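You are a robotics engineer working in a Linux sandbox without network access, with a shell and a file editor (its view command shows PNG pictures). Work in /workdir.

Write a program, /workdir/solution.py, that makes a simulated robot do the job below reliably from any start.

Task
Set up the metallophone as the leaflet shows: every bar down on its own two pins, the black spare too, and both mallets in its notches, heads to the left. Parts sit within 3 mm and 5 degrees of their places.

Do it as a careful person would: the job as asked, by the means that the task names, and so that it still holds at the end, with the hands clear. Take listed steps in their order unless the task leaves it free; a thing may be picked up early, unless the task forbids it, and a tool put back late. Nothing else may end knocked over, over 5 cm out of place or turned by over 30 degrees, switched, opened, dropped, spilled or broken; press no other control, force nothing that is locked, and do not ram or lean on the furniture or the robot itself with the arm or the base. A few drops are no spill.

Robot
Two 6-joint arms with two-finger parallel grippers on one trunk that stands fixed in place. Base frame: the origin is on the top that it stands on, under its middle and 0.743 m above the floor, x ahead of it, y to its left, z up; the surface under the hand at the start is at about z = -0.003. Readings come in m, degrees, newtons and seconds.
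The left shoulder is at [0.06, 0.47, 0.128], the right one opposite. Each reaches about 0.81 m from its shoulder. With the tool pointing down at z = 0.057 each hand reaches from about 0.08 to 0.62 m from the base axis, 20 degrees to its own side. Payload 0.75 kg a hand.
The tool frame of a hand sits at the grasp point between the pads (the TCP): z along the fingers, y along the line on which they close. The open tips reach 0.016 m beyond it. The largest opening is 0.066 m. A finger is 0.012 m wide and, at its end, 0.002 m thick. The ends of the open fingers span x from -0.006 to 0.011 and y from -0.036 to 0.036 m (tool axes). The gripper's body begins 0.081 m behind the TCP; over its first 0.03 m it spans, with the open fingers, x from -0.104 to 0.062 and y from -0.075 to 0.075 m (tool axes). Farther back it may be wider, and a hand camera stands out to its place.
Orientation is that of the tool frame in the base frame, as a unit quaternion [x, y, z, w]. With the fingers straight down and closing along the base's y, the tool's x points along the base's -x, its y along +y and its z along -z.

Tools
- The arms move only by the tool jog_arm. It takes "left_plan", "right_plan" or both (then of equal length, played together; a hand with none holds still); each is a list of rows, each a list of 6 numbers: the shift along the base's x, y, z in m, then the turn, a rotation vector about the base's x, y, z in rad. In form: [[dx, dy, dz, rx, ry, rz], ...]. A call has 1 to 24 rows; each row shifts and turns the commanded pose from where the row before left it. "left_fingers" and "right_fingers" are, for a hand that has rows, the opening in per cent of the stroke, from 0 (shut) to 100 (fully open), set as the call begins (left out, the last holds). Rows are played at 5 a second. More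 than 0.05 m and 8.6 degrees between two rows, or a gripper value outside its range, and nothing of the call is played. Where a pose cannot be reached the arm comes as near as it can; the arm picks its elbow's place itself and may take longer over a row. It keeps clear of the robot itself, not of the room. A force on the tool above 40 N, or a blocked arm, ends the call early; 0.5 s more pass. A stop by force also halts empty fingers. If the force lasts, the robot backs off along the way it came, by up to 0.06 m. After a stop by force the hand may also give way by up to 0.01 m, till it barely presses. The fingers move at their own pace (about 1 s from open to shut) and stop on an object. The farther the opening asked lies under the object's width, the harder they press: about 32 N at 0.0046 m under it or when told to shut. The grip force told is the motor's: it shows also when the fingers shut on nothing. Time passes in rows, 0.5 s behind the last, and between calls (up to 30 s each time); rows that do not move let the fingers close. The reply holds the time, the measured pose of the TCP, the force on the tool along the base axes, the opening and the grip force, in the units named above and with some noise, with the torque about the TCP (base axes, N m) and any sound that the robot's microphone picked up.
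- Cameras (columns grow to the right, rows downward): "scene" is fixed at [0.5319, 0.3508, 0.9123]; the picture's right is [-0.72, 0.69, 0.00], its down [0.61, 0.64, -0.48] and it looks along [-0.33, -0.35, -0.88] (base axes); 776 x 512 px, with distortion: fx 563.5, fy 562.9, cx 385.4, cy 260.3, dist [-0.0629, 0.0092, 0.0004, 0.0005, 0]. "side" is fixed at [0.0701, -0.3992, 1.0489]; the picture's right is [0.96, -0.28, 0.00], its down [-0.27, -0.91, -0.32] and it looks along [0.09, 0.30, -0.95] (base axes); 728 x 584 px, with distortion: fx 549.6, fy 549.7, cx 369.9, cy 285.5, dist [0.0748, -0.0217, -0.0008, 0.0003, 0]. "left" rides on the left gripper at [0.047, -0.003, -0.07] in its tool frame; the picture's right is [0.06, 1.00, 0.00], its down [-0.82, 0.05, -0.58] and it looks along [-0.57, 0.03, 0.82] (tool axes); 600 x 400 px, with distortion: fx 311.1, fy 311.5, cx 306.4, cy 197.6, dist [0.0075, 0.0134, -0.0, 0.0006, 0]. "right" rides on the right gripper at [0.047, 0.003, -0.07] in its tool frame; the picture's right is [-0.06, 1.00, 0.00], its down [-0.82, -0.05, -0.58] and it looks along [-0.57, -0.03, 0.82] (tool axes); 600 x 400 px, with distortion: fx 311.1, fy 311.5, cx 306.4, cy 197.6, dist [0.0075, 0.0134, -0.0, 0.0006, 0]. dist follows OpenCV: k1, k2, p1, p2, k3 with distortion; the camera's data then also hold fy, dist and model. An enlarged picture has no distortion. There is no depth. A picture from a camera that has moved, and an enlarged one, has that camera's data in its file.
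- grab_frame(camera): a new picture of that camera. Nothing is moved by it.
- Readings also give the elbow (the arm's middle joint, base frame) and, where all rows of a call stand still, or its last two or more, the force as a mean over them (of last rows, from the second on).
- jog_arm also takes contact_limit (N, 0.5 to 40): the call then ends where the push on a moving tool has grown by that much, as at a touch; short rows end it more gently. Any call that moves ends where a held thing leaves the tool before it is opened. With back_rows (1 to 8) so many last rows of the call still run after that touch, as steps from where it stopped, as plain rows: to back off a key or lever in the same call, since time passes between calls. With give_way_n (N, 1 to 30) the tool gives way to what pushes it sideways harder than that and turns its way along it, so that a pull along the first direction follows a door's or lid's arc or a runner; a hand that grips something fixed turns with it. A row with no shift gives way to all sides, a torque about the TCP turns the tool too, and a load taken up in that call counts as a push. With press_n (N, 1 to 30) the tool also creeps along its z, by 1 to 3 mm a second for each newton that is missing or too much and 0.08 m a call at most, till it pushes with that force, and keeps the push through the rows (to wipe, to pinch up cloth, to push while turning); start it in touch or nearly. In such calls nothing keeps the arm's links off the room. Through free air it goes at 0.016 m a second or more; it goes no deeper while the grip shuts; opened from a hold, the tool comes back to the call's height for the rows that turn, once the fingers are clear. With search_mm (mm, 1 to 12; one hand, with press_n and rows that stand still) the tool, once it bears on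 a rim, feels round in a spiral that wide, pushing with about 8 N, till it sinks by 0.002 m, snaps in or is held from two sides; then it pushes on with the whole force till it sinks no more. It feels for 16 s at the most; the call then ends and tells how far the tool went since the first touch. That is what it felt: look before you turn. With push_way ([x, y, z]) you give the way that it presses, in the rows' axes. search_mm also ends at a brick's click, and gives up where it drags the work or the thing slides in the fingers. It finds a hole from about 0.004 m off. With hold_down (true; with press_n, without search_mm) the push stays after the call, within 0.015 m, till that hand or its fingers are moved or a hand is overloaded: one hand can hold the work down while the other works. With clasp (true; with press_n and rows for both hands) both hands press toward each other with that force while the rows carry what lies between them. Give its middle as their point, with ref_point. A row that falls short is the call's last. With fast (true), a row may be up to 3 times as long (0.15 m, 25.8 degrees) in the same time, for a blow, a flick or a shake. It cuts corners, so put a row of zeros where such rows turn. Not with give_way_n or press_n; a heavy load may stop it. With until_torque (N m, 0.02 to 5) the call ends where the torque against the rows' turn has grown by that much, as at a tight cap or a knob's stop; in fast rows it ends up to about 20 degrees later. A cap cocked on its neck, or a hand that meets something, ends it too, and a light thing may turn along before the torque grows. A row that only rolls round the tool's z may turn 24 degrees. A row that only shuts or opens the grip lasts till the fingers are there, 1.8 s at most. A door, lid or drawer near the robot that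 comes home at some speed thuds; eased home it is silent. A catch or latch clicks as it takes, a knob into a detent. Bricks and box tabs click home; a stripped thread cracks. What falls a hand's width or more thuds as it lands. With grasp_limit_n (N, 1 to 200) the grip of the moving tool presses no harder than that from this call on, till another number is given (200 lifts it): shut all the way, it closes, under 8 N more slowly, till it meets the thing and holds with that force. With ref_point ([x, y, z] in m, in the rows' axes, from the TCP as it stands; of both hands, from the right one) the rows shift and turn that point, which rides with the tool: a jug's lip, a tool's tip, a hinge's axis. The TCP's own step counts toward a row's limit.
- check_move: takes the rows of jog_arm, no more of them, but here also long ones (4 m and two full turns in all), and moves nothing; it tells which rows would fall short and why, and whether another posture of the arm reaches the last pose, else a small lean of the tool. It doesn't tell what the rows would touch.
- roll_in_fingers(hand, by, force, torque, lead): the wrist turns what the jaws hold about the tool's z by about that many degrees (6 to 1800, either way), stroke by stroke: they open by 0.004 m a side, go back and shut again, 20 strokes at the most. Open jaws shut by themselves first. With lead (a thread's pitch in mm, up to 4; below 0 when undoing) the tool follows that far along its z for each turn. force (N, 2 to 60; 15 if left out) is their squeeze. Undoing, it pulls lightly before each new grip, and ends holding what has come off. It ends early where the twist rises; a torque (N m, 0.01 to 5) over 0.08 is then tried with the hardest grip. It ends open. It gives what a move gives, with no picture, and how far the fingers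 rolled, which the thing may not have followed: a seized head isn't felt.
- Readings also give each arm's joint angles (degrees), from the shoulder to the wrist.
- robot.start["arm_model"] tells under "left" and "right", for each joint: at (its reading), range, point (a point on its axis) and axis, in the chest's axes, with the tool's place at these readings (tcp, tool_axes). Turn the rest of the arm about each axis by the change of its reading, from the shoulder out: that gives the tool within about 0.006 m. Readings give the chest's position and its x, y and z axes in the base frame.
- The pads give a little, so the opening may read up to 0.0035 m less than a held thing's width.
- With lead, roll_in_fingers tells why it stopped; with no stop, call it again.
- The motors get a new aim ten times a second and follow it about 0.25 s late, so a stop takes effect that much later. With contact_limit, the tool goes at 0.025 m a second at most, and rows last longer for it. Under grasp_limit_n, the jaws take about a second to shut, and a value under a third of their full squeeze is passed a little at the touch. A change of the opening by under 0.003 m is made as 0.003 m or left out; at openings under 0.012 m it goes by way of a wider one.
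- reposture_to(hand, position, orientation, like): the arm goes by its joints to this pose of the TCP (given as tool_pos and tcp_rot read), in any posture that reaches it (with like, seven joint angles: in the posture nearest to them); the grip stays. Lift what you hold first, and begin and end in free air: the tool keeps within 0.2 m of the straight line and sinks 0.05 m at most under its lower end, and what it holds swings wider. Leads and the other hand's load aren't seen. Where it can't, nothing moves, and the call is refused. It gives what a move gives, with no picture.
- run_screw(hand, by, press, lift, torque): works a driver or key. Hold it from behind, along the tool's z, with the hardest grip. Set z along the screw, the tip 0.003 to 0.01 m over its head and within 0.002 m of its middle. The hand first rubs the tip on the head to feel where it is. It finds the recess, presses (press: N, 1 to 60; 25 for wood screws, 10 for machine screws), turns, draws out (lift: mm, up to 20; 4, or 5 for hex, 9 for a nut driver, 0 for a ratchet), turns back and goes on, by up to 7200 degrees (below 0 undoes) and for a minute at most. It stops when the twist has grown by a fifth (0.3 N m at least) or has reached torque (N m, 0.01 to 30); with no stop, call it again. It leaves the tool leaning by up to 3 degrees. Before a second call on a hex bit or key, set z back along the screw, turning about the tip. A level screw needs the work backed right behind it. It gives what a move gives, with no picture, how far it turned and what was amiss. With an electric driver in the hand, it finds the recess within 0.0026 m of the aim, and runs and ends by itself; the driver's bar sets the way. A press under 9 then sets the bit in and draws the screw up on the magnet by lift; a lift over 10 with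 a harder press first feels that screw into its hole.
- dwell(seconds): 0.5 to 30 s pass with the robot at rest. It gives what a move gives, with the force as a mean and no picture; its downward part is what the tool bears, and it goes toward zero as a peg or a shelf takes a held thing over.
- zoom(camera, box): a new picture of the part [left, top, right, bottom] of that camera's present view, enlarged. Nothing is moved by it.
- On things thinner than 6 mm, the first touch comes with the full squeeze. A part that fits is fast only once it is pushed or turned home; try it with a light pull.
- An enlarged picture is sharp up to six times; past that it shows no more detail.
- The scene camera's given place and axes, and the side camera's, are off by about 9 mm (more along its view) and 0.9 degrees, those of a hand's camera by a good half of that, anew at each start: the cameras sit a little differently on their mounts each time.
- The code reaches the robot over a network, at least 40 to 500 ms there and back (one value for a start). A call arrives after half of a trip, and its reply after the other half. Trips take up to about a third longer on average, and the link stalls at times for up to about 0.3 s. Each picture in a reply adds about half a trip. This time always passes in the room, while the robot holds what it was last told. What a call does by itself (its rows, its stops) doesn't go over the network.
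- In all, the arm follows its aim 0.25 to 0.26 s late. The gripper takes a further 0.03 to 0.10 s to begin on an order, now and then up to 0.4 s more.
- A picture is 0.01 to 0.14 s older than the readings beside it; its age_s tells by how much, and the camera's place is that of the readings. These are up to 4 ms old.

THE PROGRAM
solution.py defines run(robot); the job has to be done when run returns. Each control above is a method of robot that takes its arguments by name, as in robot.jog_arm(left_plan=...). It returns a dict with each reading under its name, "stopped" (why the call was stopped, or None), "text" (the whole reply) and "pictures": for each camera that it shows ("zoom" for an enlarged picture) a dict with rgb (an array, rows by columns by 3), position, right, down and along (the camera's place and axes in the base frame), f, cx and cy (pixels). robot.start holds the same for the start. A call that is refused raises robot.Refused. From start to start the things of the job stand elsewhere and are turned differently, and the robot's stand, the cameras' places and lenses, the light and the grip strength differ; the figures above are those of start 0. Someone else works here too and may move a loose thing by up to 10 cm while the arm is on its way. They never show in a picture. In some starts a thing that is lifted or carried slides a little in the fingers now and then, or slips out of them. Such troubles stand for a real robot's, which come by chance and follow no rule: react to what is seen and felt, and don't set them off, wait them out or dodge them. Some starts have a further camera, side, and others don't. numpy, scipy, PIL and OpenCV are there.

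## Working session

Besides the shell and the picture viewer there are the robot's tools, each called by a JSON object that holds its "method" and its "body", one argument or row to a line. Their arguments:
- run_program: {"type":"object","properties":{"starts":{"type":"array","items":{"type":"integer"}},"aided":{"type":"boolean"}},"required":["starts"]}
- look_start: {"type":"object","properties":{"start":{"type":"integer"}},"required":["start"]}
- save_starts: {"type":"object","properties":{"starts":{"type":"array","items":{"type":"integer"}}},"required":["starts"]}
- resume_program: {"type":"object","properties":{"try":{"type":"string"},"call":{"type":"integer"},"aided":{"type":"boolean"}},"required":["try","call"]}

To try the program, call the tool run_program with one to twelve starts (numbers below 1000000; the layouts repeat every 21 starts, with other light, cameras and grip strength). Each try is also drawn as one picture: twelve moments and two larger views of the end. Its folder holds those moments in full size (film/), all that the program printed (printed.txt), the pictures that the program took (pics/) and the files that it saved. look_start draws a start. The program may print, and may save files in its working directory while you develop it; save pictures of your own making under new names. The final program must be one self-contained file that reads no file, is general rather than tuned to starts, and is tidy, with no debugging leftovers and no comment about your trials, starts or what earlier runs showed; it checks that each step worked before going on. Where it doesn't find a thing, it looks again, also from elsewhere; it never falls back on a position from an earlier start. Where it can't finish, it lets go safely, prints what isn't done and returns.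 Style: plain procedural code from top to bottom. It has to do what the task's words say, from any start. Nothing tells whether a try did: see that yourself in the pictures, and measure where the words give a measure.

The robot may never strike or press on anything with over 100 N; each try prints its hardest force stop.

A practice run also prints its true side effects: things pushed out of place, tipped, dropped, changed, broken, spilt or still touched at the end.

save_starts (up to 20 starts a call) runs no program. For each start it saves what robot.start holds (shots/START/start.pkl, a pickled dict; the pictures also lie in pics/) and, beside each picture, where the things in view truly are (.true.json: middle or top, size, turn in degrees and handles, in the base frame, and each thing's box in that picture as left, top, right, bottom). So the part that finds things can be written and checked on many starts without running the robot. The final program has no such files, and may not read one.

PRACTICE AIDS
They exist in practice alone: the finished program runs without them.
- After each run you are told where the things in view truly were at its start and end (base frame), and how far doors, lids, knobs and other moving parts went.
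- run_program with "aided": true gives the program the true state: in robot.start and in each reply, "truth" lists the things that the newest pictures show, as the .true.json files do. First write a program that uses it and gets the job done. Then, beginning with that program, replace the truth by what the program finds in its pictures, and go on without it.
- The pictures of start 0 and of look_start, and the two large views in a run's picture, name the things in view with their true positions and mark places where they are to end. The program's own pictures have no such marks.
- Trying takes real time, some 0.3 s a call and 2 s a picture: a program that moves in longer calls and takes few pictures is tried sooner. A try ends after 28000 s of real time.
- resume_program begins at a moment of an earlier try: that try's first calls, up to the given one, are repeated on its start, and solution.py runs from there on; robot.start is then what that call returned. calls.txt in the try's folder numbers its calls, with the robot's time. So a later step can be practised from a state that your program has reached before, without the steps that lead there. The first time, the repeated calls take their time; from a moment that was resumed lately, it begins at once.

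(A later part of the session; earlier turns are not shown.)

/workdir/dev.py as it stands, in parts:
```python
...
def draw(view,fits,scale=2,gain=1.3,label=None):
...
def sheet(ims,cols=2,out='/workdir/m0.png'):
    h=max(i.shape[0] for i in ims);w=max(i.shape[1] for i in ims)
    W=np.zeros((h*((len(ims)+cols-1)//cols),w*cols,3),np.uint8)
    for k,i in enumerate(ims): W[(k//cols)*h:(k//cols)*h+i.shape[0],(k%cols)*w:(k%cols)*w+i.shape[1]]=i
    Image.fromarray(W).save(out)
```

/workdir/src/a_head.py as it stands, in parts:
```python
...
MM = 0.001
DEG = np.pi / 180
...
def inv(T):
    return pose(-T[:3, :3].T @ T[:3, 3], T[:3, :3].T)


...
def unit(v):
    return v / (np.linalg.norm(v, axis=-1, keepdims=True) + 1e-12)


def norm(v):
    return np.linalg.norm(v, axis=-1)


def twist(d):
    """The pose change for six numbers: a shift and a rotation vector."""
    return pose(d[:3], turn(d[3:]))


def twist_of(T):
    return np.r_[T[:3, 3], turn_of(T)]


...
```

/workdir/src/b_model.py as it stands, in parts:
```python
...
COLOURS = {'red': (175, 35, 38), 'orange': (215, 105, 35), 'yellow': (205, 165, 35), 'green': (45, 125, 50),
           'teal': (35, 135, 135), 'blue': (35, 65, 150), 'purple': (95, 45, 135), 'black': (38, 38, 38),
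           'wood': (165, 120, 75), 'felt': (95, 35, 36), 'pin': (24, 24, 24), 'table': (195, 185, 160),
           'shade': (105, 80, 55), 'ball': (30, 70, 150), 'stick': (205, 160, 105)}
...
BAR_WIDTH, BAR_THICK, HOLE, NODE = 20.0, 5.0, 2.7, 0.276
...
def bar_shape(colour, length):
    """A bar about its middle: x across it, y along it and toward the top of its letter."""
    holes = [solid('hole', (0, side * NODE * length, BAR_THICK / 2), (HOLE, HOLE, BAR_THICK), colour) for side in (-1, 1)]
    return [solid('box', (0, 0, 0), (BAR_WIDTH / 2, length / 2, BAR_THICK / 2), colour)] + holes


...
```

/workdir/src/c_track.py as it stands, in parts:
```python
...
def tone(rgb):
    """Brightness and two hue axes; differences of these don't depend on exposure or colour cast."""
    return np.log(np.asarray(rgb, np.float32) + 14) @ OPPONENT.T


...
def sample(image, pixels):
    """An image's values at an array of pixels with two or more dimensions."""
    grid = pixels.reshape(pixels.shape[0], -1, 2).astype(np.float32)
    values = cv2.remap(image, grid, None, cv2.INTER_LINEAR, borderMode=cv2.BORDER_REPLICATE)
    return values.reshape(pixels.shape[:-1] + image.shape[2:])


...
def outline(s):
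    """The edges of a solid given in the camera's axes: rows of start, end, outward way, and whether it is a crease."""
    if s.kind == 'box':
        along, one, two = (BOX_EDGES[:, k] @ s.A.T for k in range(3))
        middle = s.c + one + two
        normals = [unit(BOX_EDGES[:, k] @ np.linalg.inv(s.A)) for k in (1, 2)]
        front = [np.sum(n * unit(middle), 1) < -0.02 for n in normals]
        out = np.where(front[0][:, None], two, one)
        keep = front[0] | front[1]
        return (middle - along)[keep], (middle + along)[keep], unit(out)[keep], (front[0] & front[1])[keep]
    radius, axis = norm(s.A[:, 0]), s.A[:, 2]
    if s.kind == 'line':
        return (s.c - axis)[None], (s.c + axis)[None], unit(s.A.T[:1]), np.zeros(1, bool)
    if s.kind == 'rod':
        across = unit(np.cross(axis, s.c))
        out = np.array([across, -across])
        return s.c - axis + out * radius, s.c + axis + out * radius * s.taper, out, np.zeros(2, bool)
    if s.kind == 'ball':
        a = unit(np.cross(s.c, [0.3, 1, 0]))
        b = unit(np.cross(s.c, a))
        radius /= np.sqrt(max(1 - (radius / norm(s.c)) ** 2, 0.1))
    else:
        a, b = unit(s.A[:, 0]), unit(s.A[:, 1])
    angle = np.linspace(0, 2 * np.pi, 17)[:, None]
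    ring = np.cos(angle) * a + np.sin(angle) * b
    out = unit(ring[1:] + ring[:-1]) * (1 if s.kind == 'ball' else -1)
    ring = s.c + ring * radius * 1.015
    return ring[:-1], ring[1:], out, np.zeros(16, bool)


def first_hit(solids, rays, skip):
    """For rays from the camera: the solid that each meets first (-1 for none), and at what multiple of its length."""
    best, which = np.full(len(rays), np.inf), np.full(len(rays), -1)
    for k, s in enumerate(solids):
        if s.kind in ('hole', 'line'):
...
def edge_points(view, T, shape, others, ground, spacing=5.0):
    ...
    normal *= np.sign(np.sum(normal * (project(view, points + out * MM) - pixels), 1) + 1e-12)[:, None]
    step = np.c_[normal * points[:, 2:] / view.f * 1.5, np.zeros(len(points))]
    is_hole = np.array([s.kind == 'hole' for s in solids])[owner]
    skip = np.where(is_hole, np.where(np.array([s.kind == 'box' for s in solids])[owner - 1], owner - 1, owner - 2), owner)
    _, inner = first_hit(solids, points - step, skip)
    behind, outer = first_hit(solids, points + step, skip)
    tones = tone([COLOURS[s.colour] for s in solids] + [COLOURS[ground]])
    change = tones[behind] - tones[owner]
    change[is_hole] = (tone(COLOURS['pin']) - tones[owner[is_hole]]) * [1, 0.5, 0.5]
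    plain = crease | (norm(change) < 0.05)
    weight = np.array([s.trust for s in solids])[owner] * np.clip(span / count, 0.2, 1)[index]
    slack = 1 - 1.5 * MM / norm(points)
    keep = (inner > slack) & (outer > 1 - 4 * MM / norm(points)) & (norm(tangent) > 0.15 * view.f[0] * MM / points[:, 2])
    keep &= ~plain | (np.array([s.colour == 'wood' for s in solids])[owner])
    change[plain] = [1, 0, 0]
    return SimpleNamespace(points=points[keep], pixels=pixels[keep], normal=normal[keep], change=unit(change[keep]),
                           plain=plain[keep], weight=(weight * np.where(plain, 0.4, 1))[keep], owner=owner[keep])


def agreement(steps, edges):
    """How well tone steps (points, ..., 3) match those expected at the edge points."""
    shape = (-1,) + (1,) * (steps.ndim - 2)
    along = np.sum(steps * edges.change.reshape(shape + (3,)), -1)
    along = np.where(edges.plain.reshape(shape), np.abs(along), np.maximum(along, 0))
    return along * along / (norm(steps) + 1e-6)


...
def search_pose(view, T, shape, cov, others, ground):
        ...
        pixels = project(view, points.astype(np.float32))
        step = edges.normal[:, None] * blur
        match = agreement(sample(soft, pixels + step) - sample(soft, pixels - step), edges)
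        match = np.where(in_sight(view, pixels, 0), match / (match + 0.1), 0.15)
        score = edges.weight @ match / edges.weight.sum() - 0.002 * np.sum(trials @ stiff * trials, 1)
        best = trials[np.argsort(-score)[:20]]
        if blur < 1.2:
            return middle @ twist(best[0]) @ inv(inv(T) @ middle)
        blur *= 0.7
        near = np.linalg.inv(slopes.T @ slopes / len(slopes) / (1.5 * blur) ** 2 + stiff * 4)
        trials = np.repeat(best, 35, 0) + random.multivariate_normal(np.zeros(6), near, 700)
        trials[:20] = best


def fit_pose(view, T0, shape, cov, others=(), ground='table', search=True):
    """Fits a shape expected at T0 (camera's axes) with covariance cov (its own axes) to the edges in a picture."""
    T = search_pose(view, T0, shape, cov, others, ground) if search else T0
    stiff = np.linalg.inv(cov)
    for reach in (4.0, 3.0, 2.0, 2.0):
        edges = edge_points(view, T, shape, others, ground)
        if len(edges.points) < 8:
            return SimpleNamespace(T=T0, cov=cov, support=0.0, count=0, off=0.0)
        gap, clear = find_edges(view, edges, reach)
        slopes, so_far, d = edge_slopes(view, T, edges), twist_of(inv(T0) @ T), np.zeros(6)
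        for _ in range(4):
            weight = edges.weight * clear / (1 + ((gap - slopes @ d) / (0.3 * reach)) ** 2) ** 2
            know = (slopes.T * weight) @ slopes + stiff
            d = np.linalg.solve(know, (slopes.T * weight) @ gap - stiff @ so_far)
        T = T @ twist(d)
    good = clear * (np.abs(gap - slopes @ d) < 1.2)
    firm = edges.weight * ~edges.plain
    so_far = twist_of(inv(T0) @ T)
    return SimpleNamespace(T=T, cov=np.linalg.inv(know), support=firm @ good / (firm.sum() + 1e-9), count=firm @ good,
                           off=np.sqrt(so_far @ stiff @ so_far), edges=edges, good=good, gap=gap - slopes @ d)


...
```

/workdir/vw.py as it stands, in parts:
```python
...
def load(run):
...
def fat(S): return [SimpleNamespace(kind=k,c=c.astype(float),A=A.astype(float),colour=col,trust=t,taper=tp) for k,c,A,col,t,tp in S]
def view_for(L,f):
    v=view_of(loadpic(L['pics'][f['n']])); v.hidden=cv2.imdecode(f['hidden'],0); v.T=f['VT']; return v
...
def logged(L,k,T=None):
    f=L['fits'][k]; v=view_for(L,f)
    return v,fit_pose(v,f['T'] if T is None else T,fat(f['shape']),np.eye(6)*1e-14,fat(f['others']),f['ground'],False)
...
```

View /workdir/m0.png

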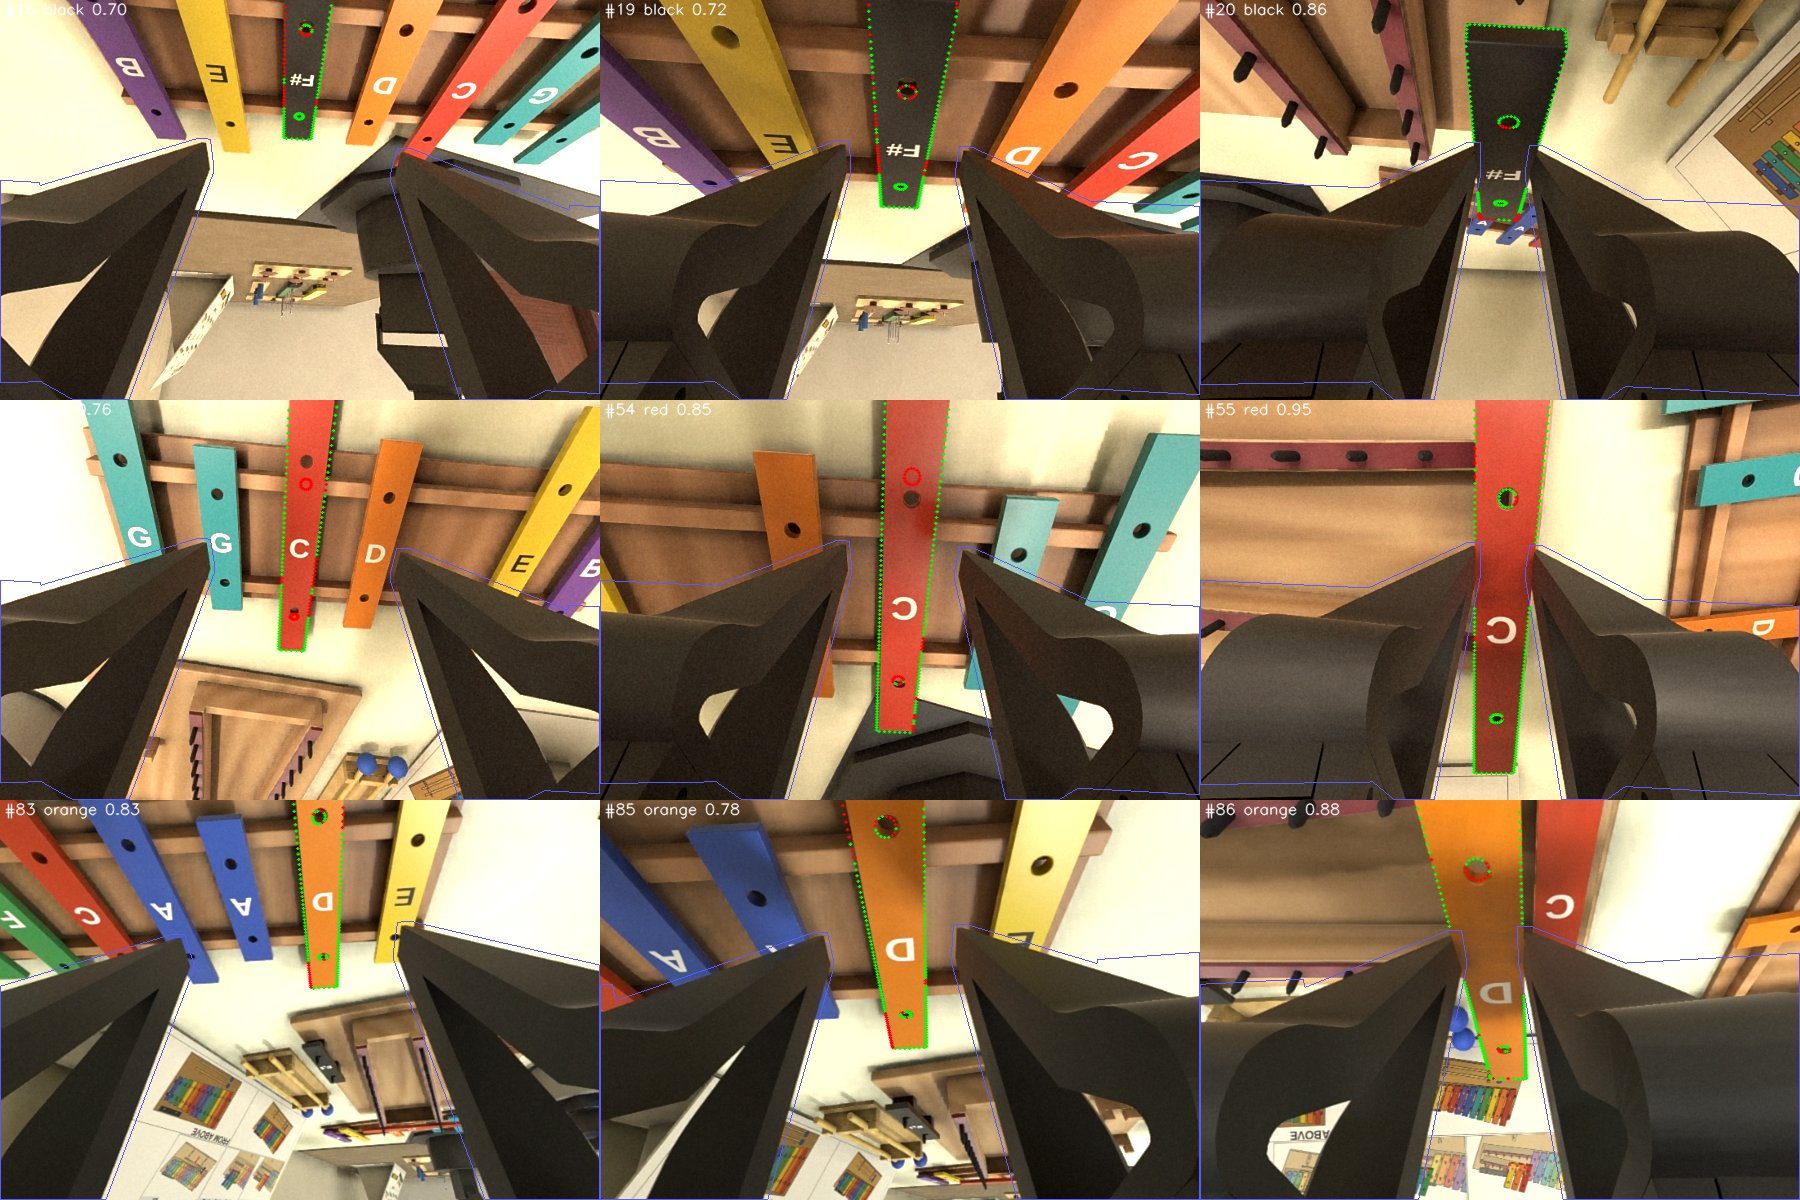

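```bash
cd /workdir && python3 vw.py 14 3 1.0 114 115 116 22+23 46+47 49+50
```

```text
(60, 60)
```

View /workdir/m0.png

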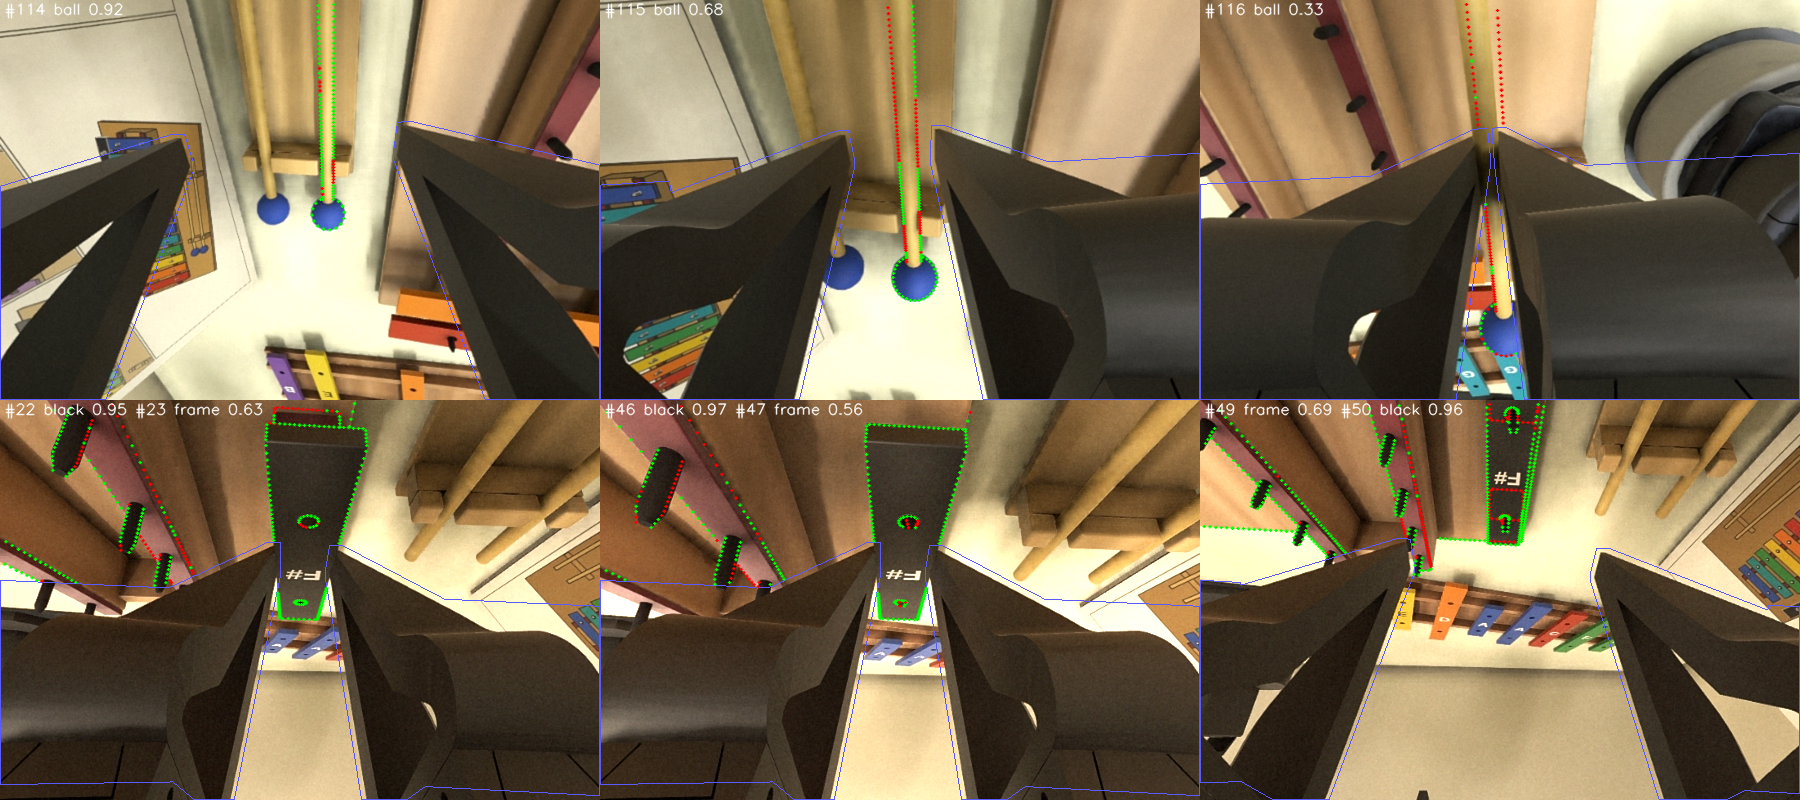

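```bash
cd /workdir && cat > t22.py <<'E'
from vw import *
np.set_printoptions(precision=2,formatter={'float':lambda x:'%5.2f'%x})
L=load(sys.argv[1]); acc={}
names={}
for a in COLOURS:
    for b in COLOURS:
        if a!=b: names[tuple(np.round(unit(tone(COLOURS[b])-tone(COLOURS[a])),3))]=a+'>'+b
for k,f in enumerate(L['fits']):
    if f['what']=='fingers' or f['support']<0.5 or f['n'] not in L['pics'] or 'side' in L['pics'][f['n']]: continue
    v,r=logged(L,k); e=r.edges
    st=sum(sample(v.tone,(e.pixels+d*e.normal)[:,None])[:,0]-sample(v.tone,(e.pixels-d*e.normal)[:,None])[:,0] for d in (1.5,2.5))/2
    for c,s,g,pl,o in zip(e.change,st,r.good,e.plain,e.owner):
        sh=f['shape'][o]
        key='plain' if pl else sh[3]+' hole' if sh[0]=='hole' else names.get(tuple(np.round(c,3)),'?')
        acc.setdefault(key,[]).append(np.r_[s,g,c])
for key,a in sorted(acc.items()):
    a=np.array(a)
    if len(a)>40: print('%-14s n%5d good %.2f exp'%(key,len(a),a[:,3].mean()),a[0,4:],'q15',np.percentile(a[:,:3],15,0),'med',np.median(a[:,:3],0),'q85',np.percentile(a[:,:3],85,0))
E
python3 t22.py 14; python3 t22.py 13
```

```text
ball>shade     n   42 good 1.00 exp [ 0.04  0.47  0.88] q15 [ 0.38  0.14  0.49] med [ 0.48  0.18  0.60] q85 [ 0.57  0.19  0.64]
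black hole     n  529 good 0.81 exp [-1.00  0.00  0.00] q15 [-0.75  0.01  0.01] med [-0.35  0.05  0.08] q85 [-0.13  0.09  0.16]
black>felt     n  164 good 0.83 exp [ 0.20  0.86  0.47] q15 [-0.06  0.14 -0.08] med [ 0.00  0.19 -0.01] q85 [ 0.08  0.23  0.02]
black>wood     n 1819 good 0.94 exp [ 0.74  0.28  0.61] q15 [ 0.10 -0.03 -0.03] med [ 0.46  0.02  0.07] q85 [ 0.65  0.12  0.19]
blue>wood      n   82 good 0.88 exp [ 0.18  0.39  0.90] q15 [-0.31  0.16  0.49] med [-0.04  0.25  0.62] q85 [ 0.27  0.28  0.71]
felt>table     n  336 good 0.96 exp [ 0.76 -0.61 -0.21] q15 [ 0.30 -0.31 -0.13] med [ 0.42 -0.18 -0.04] q85 [ 0.56 -0.13 -0.00]
felt>wood      n 5620 good 0.82 exp [ 0.73 -0.63  0.25] q15 [-0.03 -0.24  0.02] med [ 0.19 -0.15  0.09] q85 [ 0.38 -0.03  0.15]
orange hole    n  567 good 0.63 exp [-0.76 -0.28 -0.59] q15 [-0.61 -0.11 -0.38] med [-0.27  0.02  0.01] q85 [-0.07  0.08  0.21]
orange>felt    n  250 good 0.65 exp [-0.42  0.13 -0.90] q15 [-0.27 -0.09 -0.49] med [-0.10 -0.01 -0.43] q85 [ 0.02  0.05 -0.31]
orange>wood    n 2088 good 0.93 exp [ 0.16 -0.43 -0.89] q15 [-0.13 -0.28 -0.61] med [ 0.21 -0.24 -0.51] q85 [ 0.37 -0.10 -0.26]
pin>felt       n 2456 good 0.89 exp [ 0.44  0.79  0.43] q15 [ 0.20  0.09  0.01] med [ 0.33  0.20  0.09] q85 [ 0.57  0.27  0.14]
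pin>red        n  186 good 0.93 exp [ 0.37  0.82  0.43] q15 [ 0.24  0.33  0.31] med [ 0.31  0.38  0.36] q85 [ 0.40  0.43  0.41]
pin>table      n  140 good 0.91 exp [ 0.99  0.04  0.13] q15 [ 0.45 -0.10 -0.13] med [ 0.82 -0.05 -0.05] q85 [ 1.04  0.01  0.05]
pin>wood       n 1188 good 0.82 exp [ 0.83  0.23  0.51] q15 [ 0.18  0.02  0.08] med [ 0.42  0.08  0.17] q85 [ 0.67  0.12  0.23]
plain          n  549 good 0.74 exp [ 1.00  0.00  0.00] q15 [-0.23 -0.06 -0.13] med [-0.03 -0.01 -0.03] q85 [ 0.23  0.04  0.07]
red hole       n  629 good 0.69 exp [-0.63 -0.69 -0.36] q15 [-0.56 -0.35 -0.31] med [-0.32 -0.16 -0.11] q85 [ 0.04 -0.03  0.03]
red>felt       n  344 good 0.56 exp [-0.26 -0.86 -0.43] q15 [-0.38 -0.18 -0.28] med [-0.25 -0.10 -0.18] q85 [-0.15 -0.05 -0.13]
red>table      n   41 good 0.63 exp [ 0.48 -0.81 -0.33] q15 [ 0.35 -0.51 -0.46] med [ 0.47 -0.48 -0.44] q85 [ 0.49 -0.30 -0.26]
red>wood       n 2736 good 0.85 exp [ 0.37 -0.93 -0.06] q15 [-0.10 -0.43 -0.32] med [ 0.19 -0.38 -0.22] q85 [ 0.58 -0.27 -0.11]
stick>shade    n  229 good 0.61 exp [-0.99  0.01 -0.15] q15 [-0.33 -0.02 -0.14] med [-0.12  0.00 -0.09] q85 [ 0.07  0.02 -0.03]
teal>wood      n   72 good 0.97 exp [ 0.10  0.73  0.67] q15 [-0.77  0.41  0.37] med [-0.14  0.50  0.48] q85 [ 0.27  0.56  0.57]
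wood>table     n 1520 good 0.91 exp [ 0.56 -0.39 -0.73] q15 [ 0.02 -0.12 -0.18] med [ 0.12 -0.10 -0.16] q85 [ 0.20 -0.09 -0.11]
yellow>wood    n   93 good 0.90 exp [ 0.03  0.09 -1.00] q15 [-0.25 -0.07 -0.59] med [-0.10  0.03 -0.38] q85 [ 0.19  0.07 -0.18]
black hole     n 1184 good 0.59 exp [-1.00  0.00  0.00] q15 [-0.68 -0.01 -0.02] med [-0.22  0.03  0.05] q85 [ 0.02  0.08  0.12]
black>felt     n  356 good 0.51 exp [ 0.20  0.86  0.47] q15 [ 0.17 -0.02 -0.04] med [ 0.32  0.06  0.08] q85 [ 0.72  0.09  0.16]
black>pin      n  179 good 0.02 exp [-1.00  0.00  0.00] q15 [ 0.17  0.00  0.01] med [ 0.45  0.06  0.10] q85 [ 0.55  0.10  0.17]
black>wood     n 3844 good 0.83 exp [ 0.74  0.28  0.61] q15 [ 0.02 -0.03 -0.05] med [ 0.41  0.02  0.03] q85 [ 0.65  0.10  0.18]
felt>table     n 1660 good 0.83 exp [ 0.76 -0.61 -0.21] q15 [ 0.03 -0.27 -0.10] med [ 0.42 -0.16 -0.04] q85 [ 0.60 -0.02 -0.01]
felt>wood      n28059 good 0.91 exp [ 0.73 -0.63  0.25] q15 [ 0.13 -0.23  0.03] med [ 0.24 -0.15  0.09] q85 [ 0.35 -0.09  0.13]
orange>wood    n   85 good 0.73 exp [ 0.16 -0.43 -0.89] q15 [-0.33 -0.27 -0.56] med [-0.03 -0.10 -0.33] q85 [ 0.29 -0.05 -0.19]
pin>felt       n10584 good 0.90 exp [ 0.44  0.79  0.43] q15 [ 0.17  0.04 -0.05] med [ 0.40  0.17  0.10] q85 [ 0.62  0.29  0.16]
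pin>table      n 1152 good 0.89 exp [ 0.99  0.04  0.13] q15 [ 0.24 -0.08 -0.09] med [ 0.68 -0.02 -0.06] q85 [ 0.98 -0.00 -0.01]
pin>wood       n 5393 good 0.97 exp [ 0.83  0.23  0.51] q15 [ 0.32 -0.04 -0.03] med [ 0.58  0.02  0.09] q85 [ 0.74  0.08  0.19]
plain          n 7600 good 0.58 exp [ 1.00  0.00  0.00] q15 [-0.25 -0.05 -0.13] med [-0.03 -0.01 -0.03] q85 [ 0.16  0.02  0.04]
wood>table     n11511 good 0.88 exp [ 0.56 -0.39 -0.73] q15 [ 0.03 -0.11 -0.19] med [ 0.11 -0.10 -0.17] q85 [ 0.19 -0.08 -0.13]
yellow>wood    n   95 good 0.82 exp [ 0.03  0.09 -1.00] q15 [-0.26 -0.07 -0.57] med [-0.11  0.03 -0.34] q85 [ 0.15  0.08 -0.17]
```

```bash
cd /workdir && cp -r src old/src_v2 && python3 - <<'E'
import re
p='src/c_track.py'; s=open(p).read()
s=s.replace('''    ring = s.c + ring * radius * 1.015
    return ring[:-1], ring[1:], out, np.zeros(16, bool)
''','''    ring = s.c + ring * radius * 1.015
    start, end = ring[:-1], ring[1:]
    if s.kind == 'hole':
        lower = (start + end) / 2 - axis
        shows = norm(lower * (s.c @ axis / (lower @ axis))[:, None] - s.c) < 0.75 * radius
        start, end, out = np.r_[start, start[shows] - axis], np.r_[end, end[shows] - axis], np.r_[out, out[shows]]
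    return start, end, out, np.zeros(len(out), bool)
''')
s=s.replace('''    change[is_hole] = (tone(COLOURS['pin']) - tones[owner[is_hole]]) * [1, 0.5, 0.5]
    plain = crease | (norm(change) < 0.05)
''','''    free = is_hole | np.array([s.colour == 'stick' for s in solids])[owner]
    plain = ~free & (crease | (norm(change) < 0.05))
''')
s=s.replace('''    return SimpleNamespace(points=points[keep], pixels=pixels[keep], normal=normal[keep], change=unit(change[keep]),
                           plain=plain[keep], weight=(weight * np.where(plain, 0.4, 1))[keep], owner=owner[keep])
''','''    return SimpleNamespace(points=points[keep], pixels=pixels[keep], normal=normal[keep], change=unit(change[keep]),
                           plain=plain[keep], free=free[keep], long=norm(end - start)[index][keep] > 0.05,
                           weight=(weight * np.where(plain, 0.4, 1))[keep], owner=owner[keep])
''')
s=s.replace('''    """How well tone steps (points, ..., 3) match those expected at the edge points."""''','''    """How well tone steps (points, ..., 3) match those expected; a crease may step either way, a free edge anyhow."""''')
s=s.replace('''    along = np.sum(steps * edges.change.reshape(shape + (3,)), -1)
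    along = np.where(edges.plain.reshape(shape), np.abs(along), np.maximum(along, 0))
    return along * along / (norm(steps) + 1e-6)
''','''    size, along = norm(steps), np.sum(steps * edges.change.reshape(shape + (3,)), -1)
    along = np.where(edges.plain.reshape(shape), np.abs(along), np.maximum(along, 0))
    return np.where(edges.free.reshape(shape), 0.8 * size, along * along / (size + 1e-6))
''')
s=s.replace('''        blur *= 0.7
        near = np.linalg.inv(slopes.T @ slopes / len(slopes) / (1.5 * blur) ** 2 + stiff * 4)
        trials = np.repeat(best, 35, 0) + random.multivariate_normal(np.zeros(6), near, 700)
        trials[:20] = best
''','''        blur *= 0.7
        trials = [best]
        for firm, narrow in ((slopes, 4), (slopes[edges.long] * 1.5, 0.7)):
            near = np.linalg.inv(firm.T @ firm / len(slopes) / (1.5 * blur) ** 2 + stiff * narrow)
            trials.append(np.repeat(best, 25, 0) + random.multivariate_normal(np.zeros(6), near, 500))
        trials = np.concatenate(trials)
''')
s=s.replace("return SimpleNamespace(T=T0, cov=cov, support=0.0, count=0, off=0.0)","return SimpleNamespace(T=T0, support=0.0, count=0, off=0.0, backing=[])")
s=s.replace('''    return SimpleNamespace(T=T, cov=np.linalg.inv(know), support=firm @ good / (firm.sum() + 1e-9), count=firm @ good,
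                           off=np.sqrt(so_far @ stiff @ so_far), edges=edges, good=good, gap=gap - slopes @ d)
''','''    return SimpleNamespace(T=T, support=firm @ good / (firm.sum() + 1e-9), count=firm @ good, edges=edges, good=good,
                           off=np.sqrt(so_far @ stiff @ so_far), backing=[good[edges.owner == k] for k in range(len(shape))])
''')
open(p,'w').write(s)
p='src/b_model.py'; s=open(p).read()
s=s.replace("(HOLE, HOLE, BAR_THICK), colour) for side","(HOLE, HOLE, BAR_THICK), colour, 2.5) for side")
open(p,'w').write(s)
E
cat > t23.py <<'E'
# convergence of part fits from perturbed starts
from vw import *
np.set_printoptions(precision=1,formatter={'float':lambda x:'%5.1f'%x})
L=load(sys.argv[1]); rng=np.random.default_rng(0); ims=[]
for k in map(int,sys.argv[2:]):
    f=L['fits'][k]; v=view_for(L,f); sh=fat(f['shape'])
    for s in sh:
        if s.kind=='hole': s.trust=2.5
    t0=time.time(); r0=fit_pose(v,f['T0'],sh,f['cov'],fat(f['others']),f['ground']); dt=time.time()-t0
    bad=0; D=[]
    for j in range(8):
        T0=r0.T@twist(rng.multivariate_normal(np.zeros(6),f['cov']*1.5))
        r=fit_pose(v,T0,sh,f['cov'],fat(f['others']),f['ground']); d=twist_of(inv(r0.T)@r.T); D.append(norm(d[:3])/MM)
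    d=twist_of(inv(f['T'])@r0.T)
    print(k,f['what'],'sup %.2f was %.2f'%(r0.support,f['support']),'back',' '.join('%.2f/%d'%(b.mean(),len(b)) for b in r0.backing[:3] if len(b)),'vs old',d[:3]/MM,d[3:]/DEG,'spread',np.array(D),'%.2fs'%dt)
    ims.append(draw(v,[r0],1.0,1.3,'#%d'%k))
sheet(ims,3)
E
python3 t23.py 14 16 19 20 51 54 55 83 85 86 114 115 116
```

```text
16 black sup 0.77 was 0.70 back 0.69/76 0.89/19 1.00/16 vs old [ -0.1  -0.5  -0.7] [  1.3  -0.3  -0.1] spread [  1.0   0.1   0.9   2.7   0.5   0.3   6.5   3.7] 0.07s
19 black sup 0.72 was 0.72 back 0.71/125 0.61/16 1.00/16 vs old [ -0.0  -0.7  -0.2] [  0.6  -0.0  -0.1] spread [  0.7   2.1   1.9   1.5   0.3   1.7   0.2   1.3] 0.07s
20 black sup 0.67 was 0.86 back 0.71/121 0.62/16 0.47/16 vs old [  0.3  -0.0   1.2] [  1.3  -0.3  -0.4] spread [  1.2   1.3   1.3   1.2   1.3   1.3   1.3   1.3] 0.08s
51 red sup 0.70 was 0.76 back 0.84/117 0.39/16 0.15/20 vs old [  0.0   0.0   0.1] [  0.1  -0.1  -0.0] spread [  4.3   5.7  11.1   5.9  10.9   4.0   2.7   4.7] 0.06s
54 red sup 0.79 was 0.85 back 0.89/155 0.20/19 0.88/16 vs old [ -0.0   2.1   0.0] [ -0.2  -0.3   0.1] spread [  0.5   5.0   5.2   3.2   2.9   0.8   5.1   0.9] 0.07s
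55 red sup 0.92 was 0.95 back 0.96/151 0.80/20 0.75/16 vs old [ -0.0  -0.3   0.0] [  0.1  -0.1  -0.0] spread [  0.2   0.7   0.5   1.1   1.4   0.9   1.9   1.3] 0.10s
83 orange sup 0.74 was 0.83 back 0.85/104 0.43/20 0.44/16 vs old [ -0.1   2.1  -0.1] [ -1.0   0.2   0.0] spread [  2.5   4.0   4.7   3.6   3.6   3.4   2.9   3.3] 0.06s
85 orange sup 0.79 was 0.78 back 0.82/147 0.57/21 1.00/16 vs old [ -0.0   0.1  -0.4] [  0.2  -0.6  -0.0] spread [  0.7   0.3   0.6   0.3   2.2   0.2   0.6   0.6] 0.08s
86 orange sup 0.80 was 0.88 back 0.89/139 0.42/19 1.00/16 vs old [ -0.4  -0.3   1.4] [ -0.5  -1.7  -0.4] spread [  2.9   0.1   3.1   2.5   0.2   0.5   1.1   0.7] 0.10s
114 ball sup 0.98 was 0.92 back 1.00/14 0.97/100 vs old [  0.0   0.2   0.2] [ -0.3  -0.0   0.0] spread [  5.6   3.7   4.5   2.2   4.8   4.6   1.2   3.4] 0.07s
115 ball sup 0.94 was 0.68 back 1.00/28 0.90/142 vs old [ -0.0   0.0   0.0] [ -0.3  -0.0   0.1] spread [  0.1   0.4   1.9   0.2   0.4   0.3   0.4   0.7] 0.09s
116 ball sup 0.89 was 0.33 back 0.76/16 1.00/79 vs old [ -0.3  -0.4  -0.4] [  1.5  -0.0   0.6] spread [  1.9   3.0   1.7   0.9   2.4   2.0   1.8   3.2] 0.07s
```

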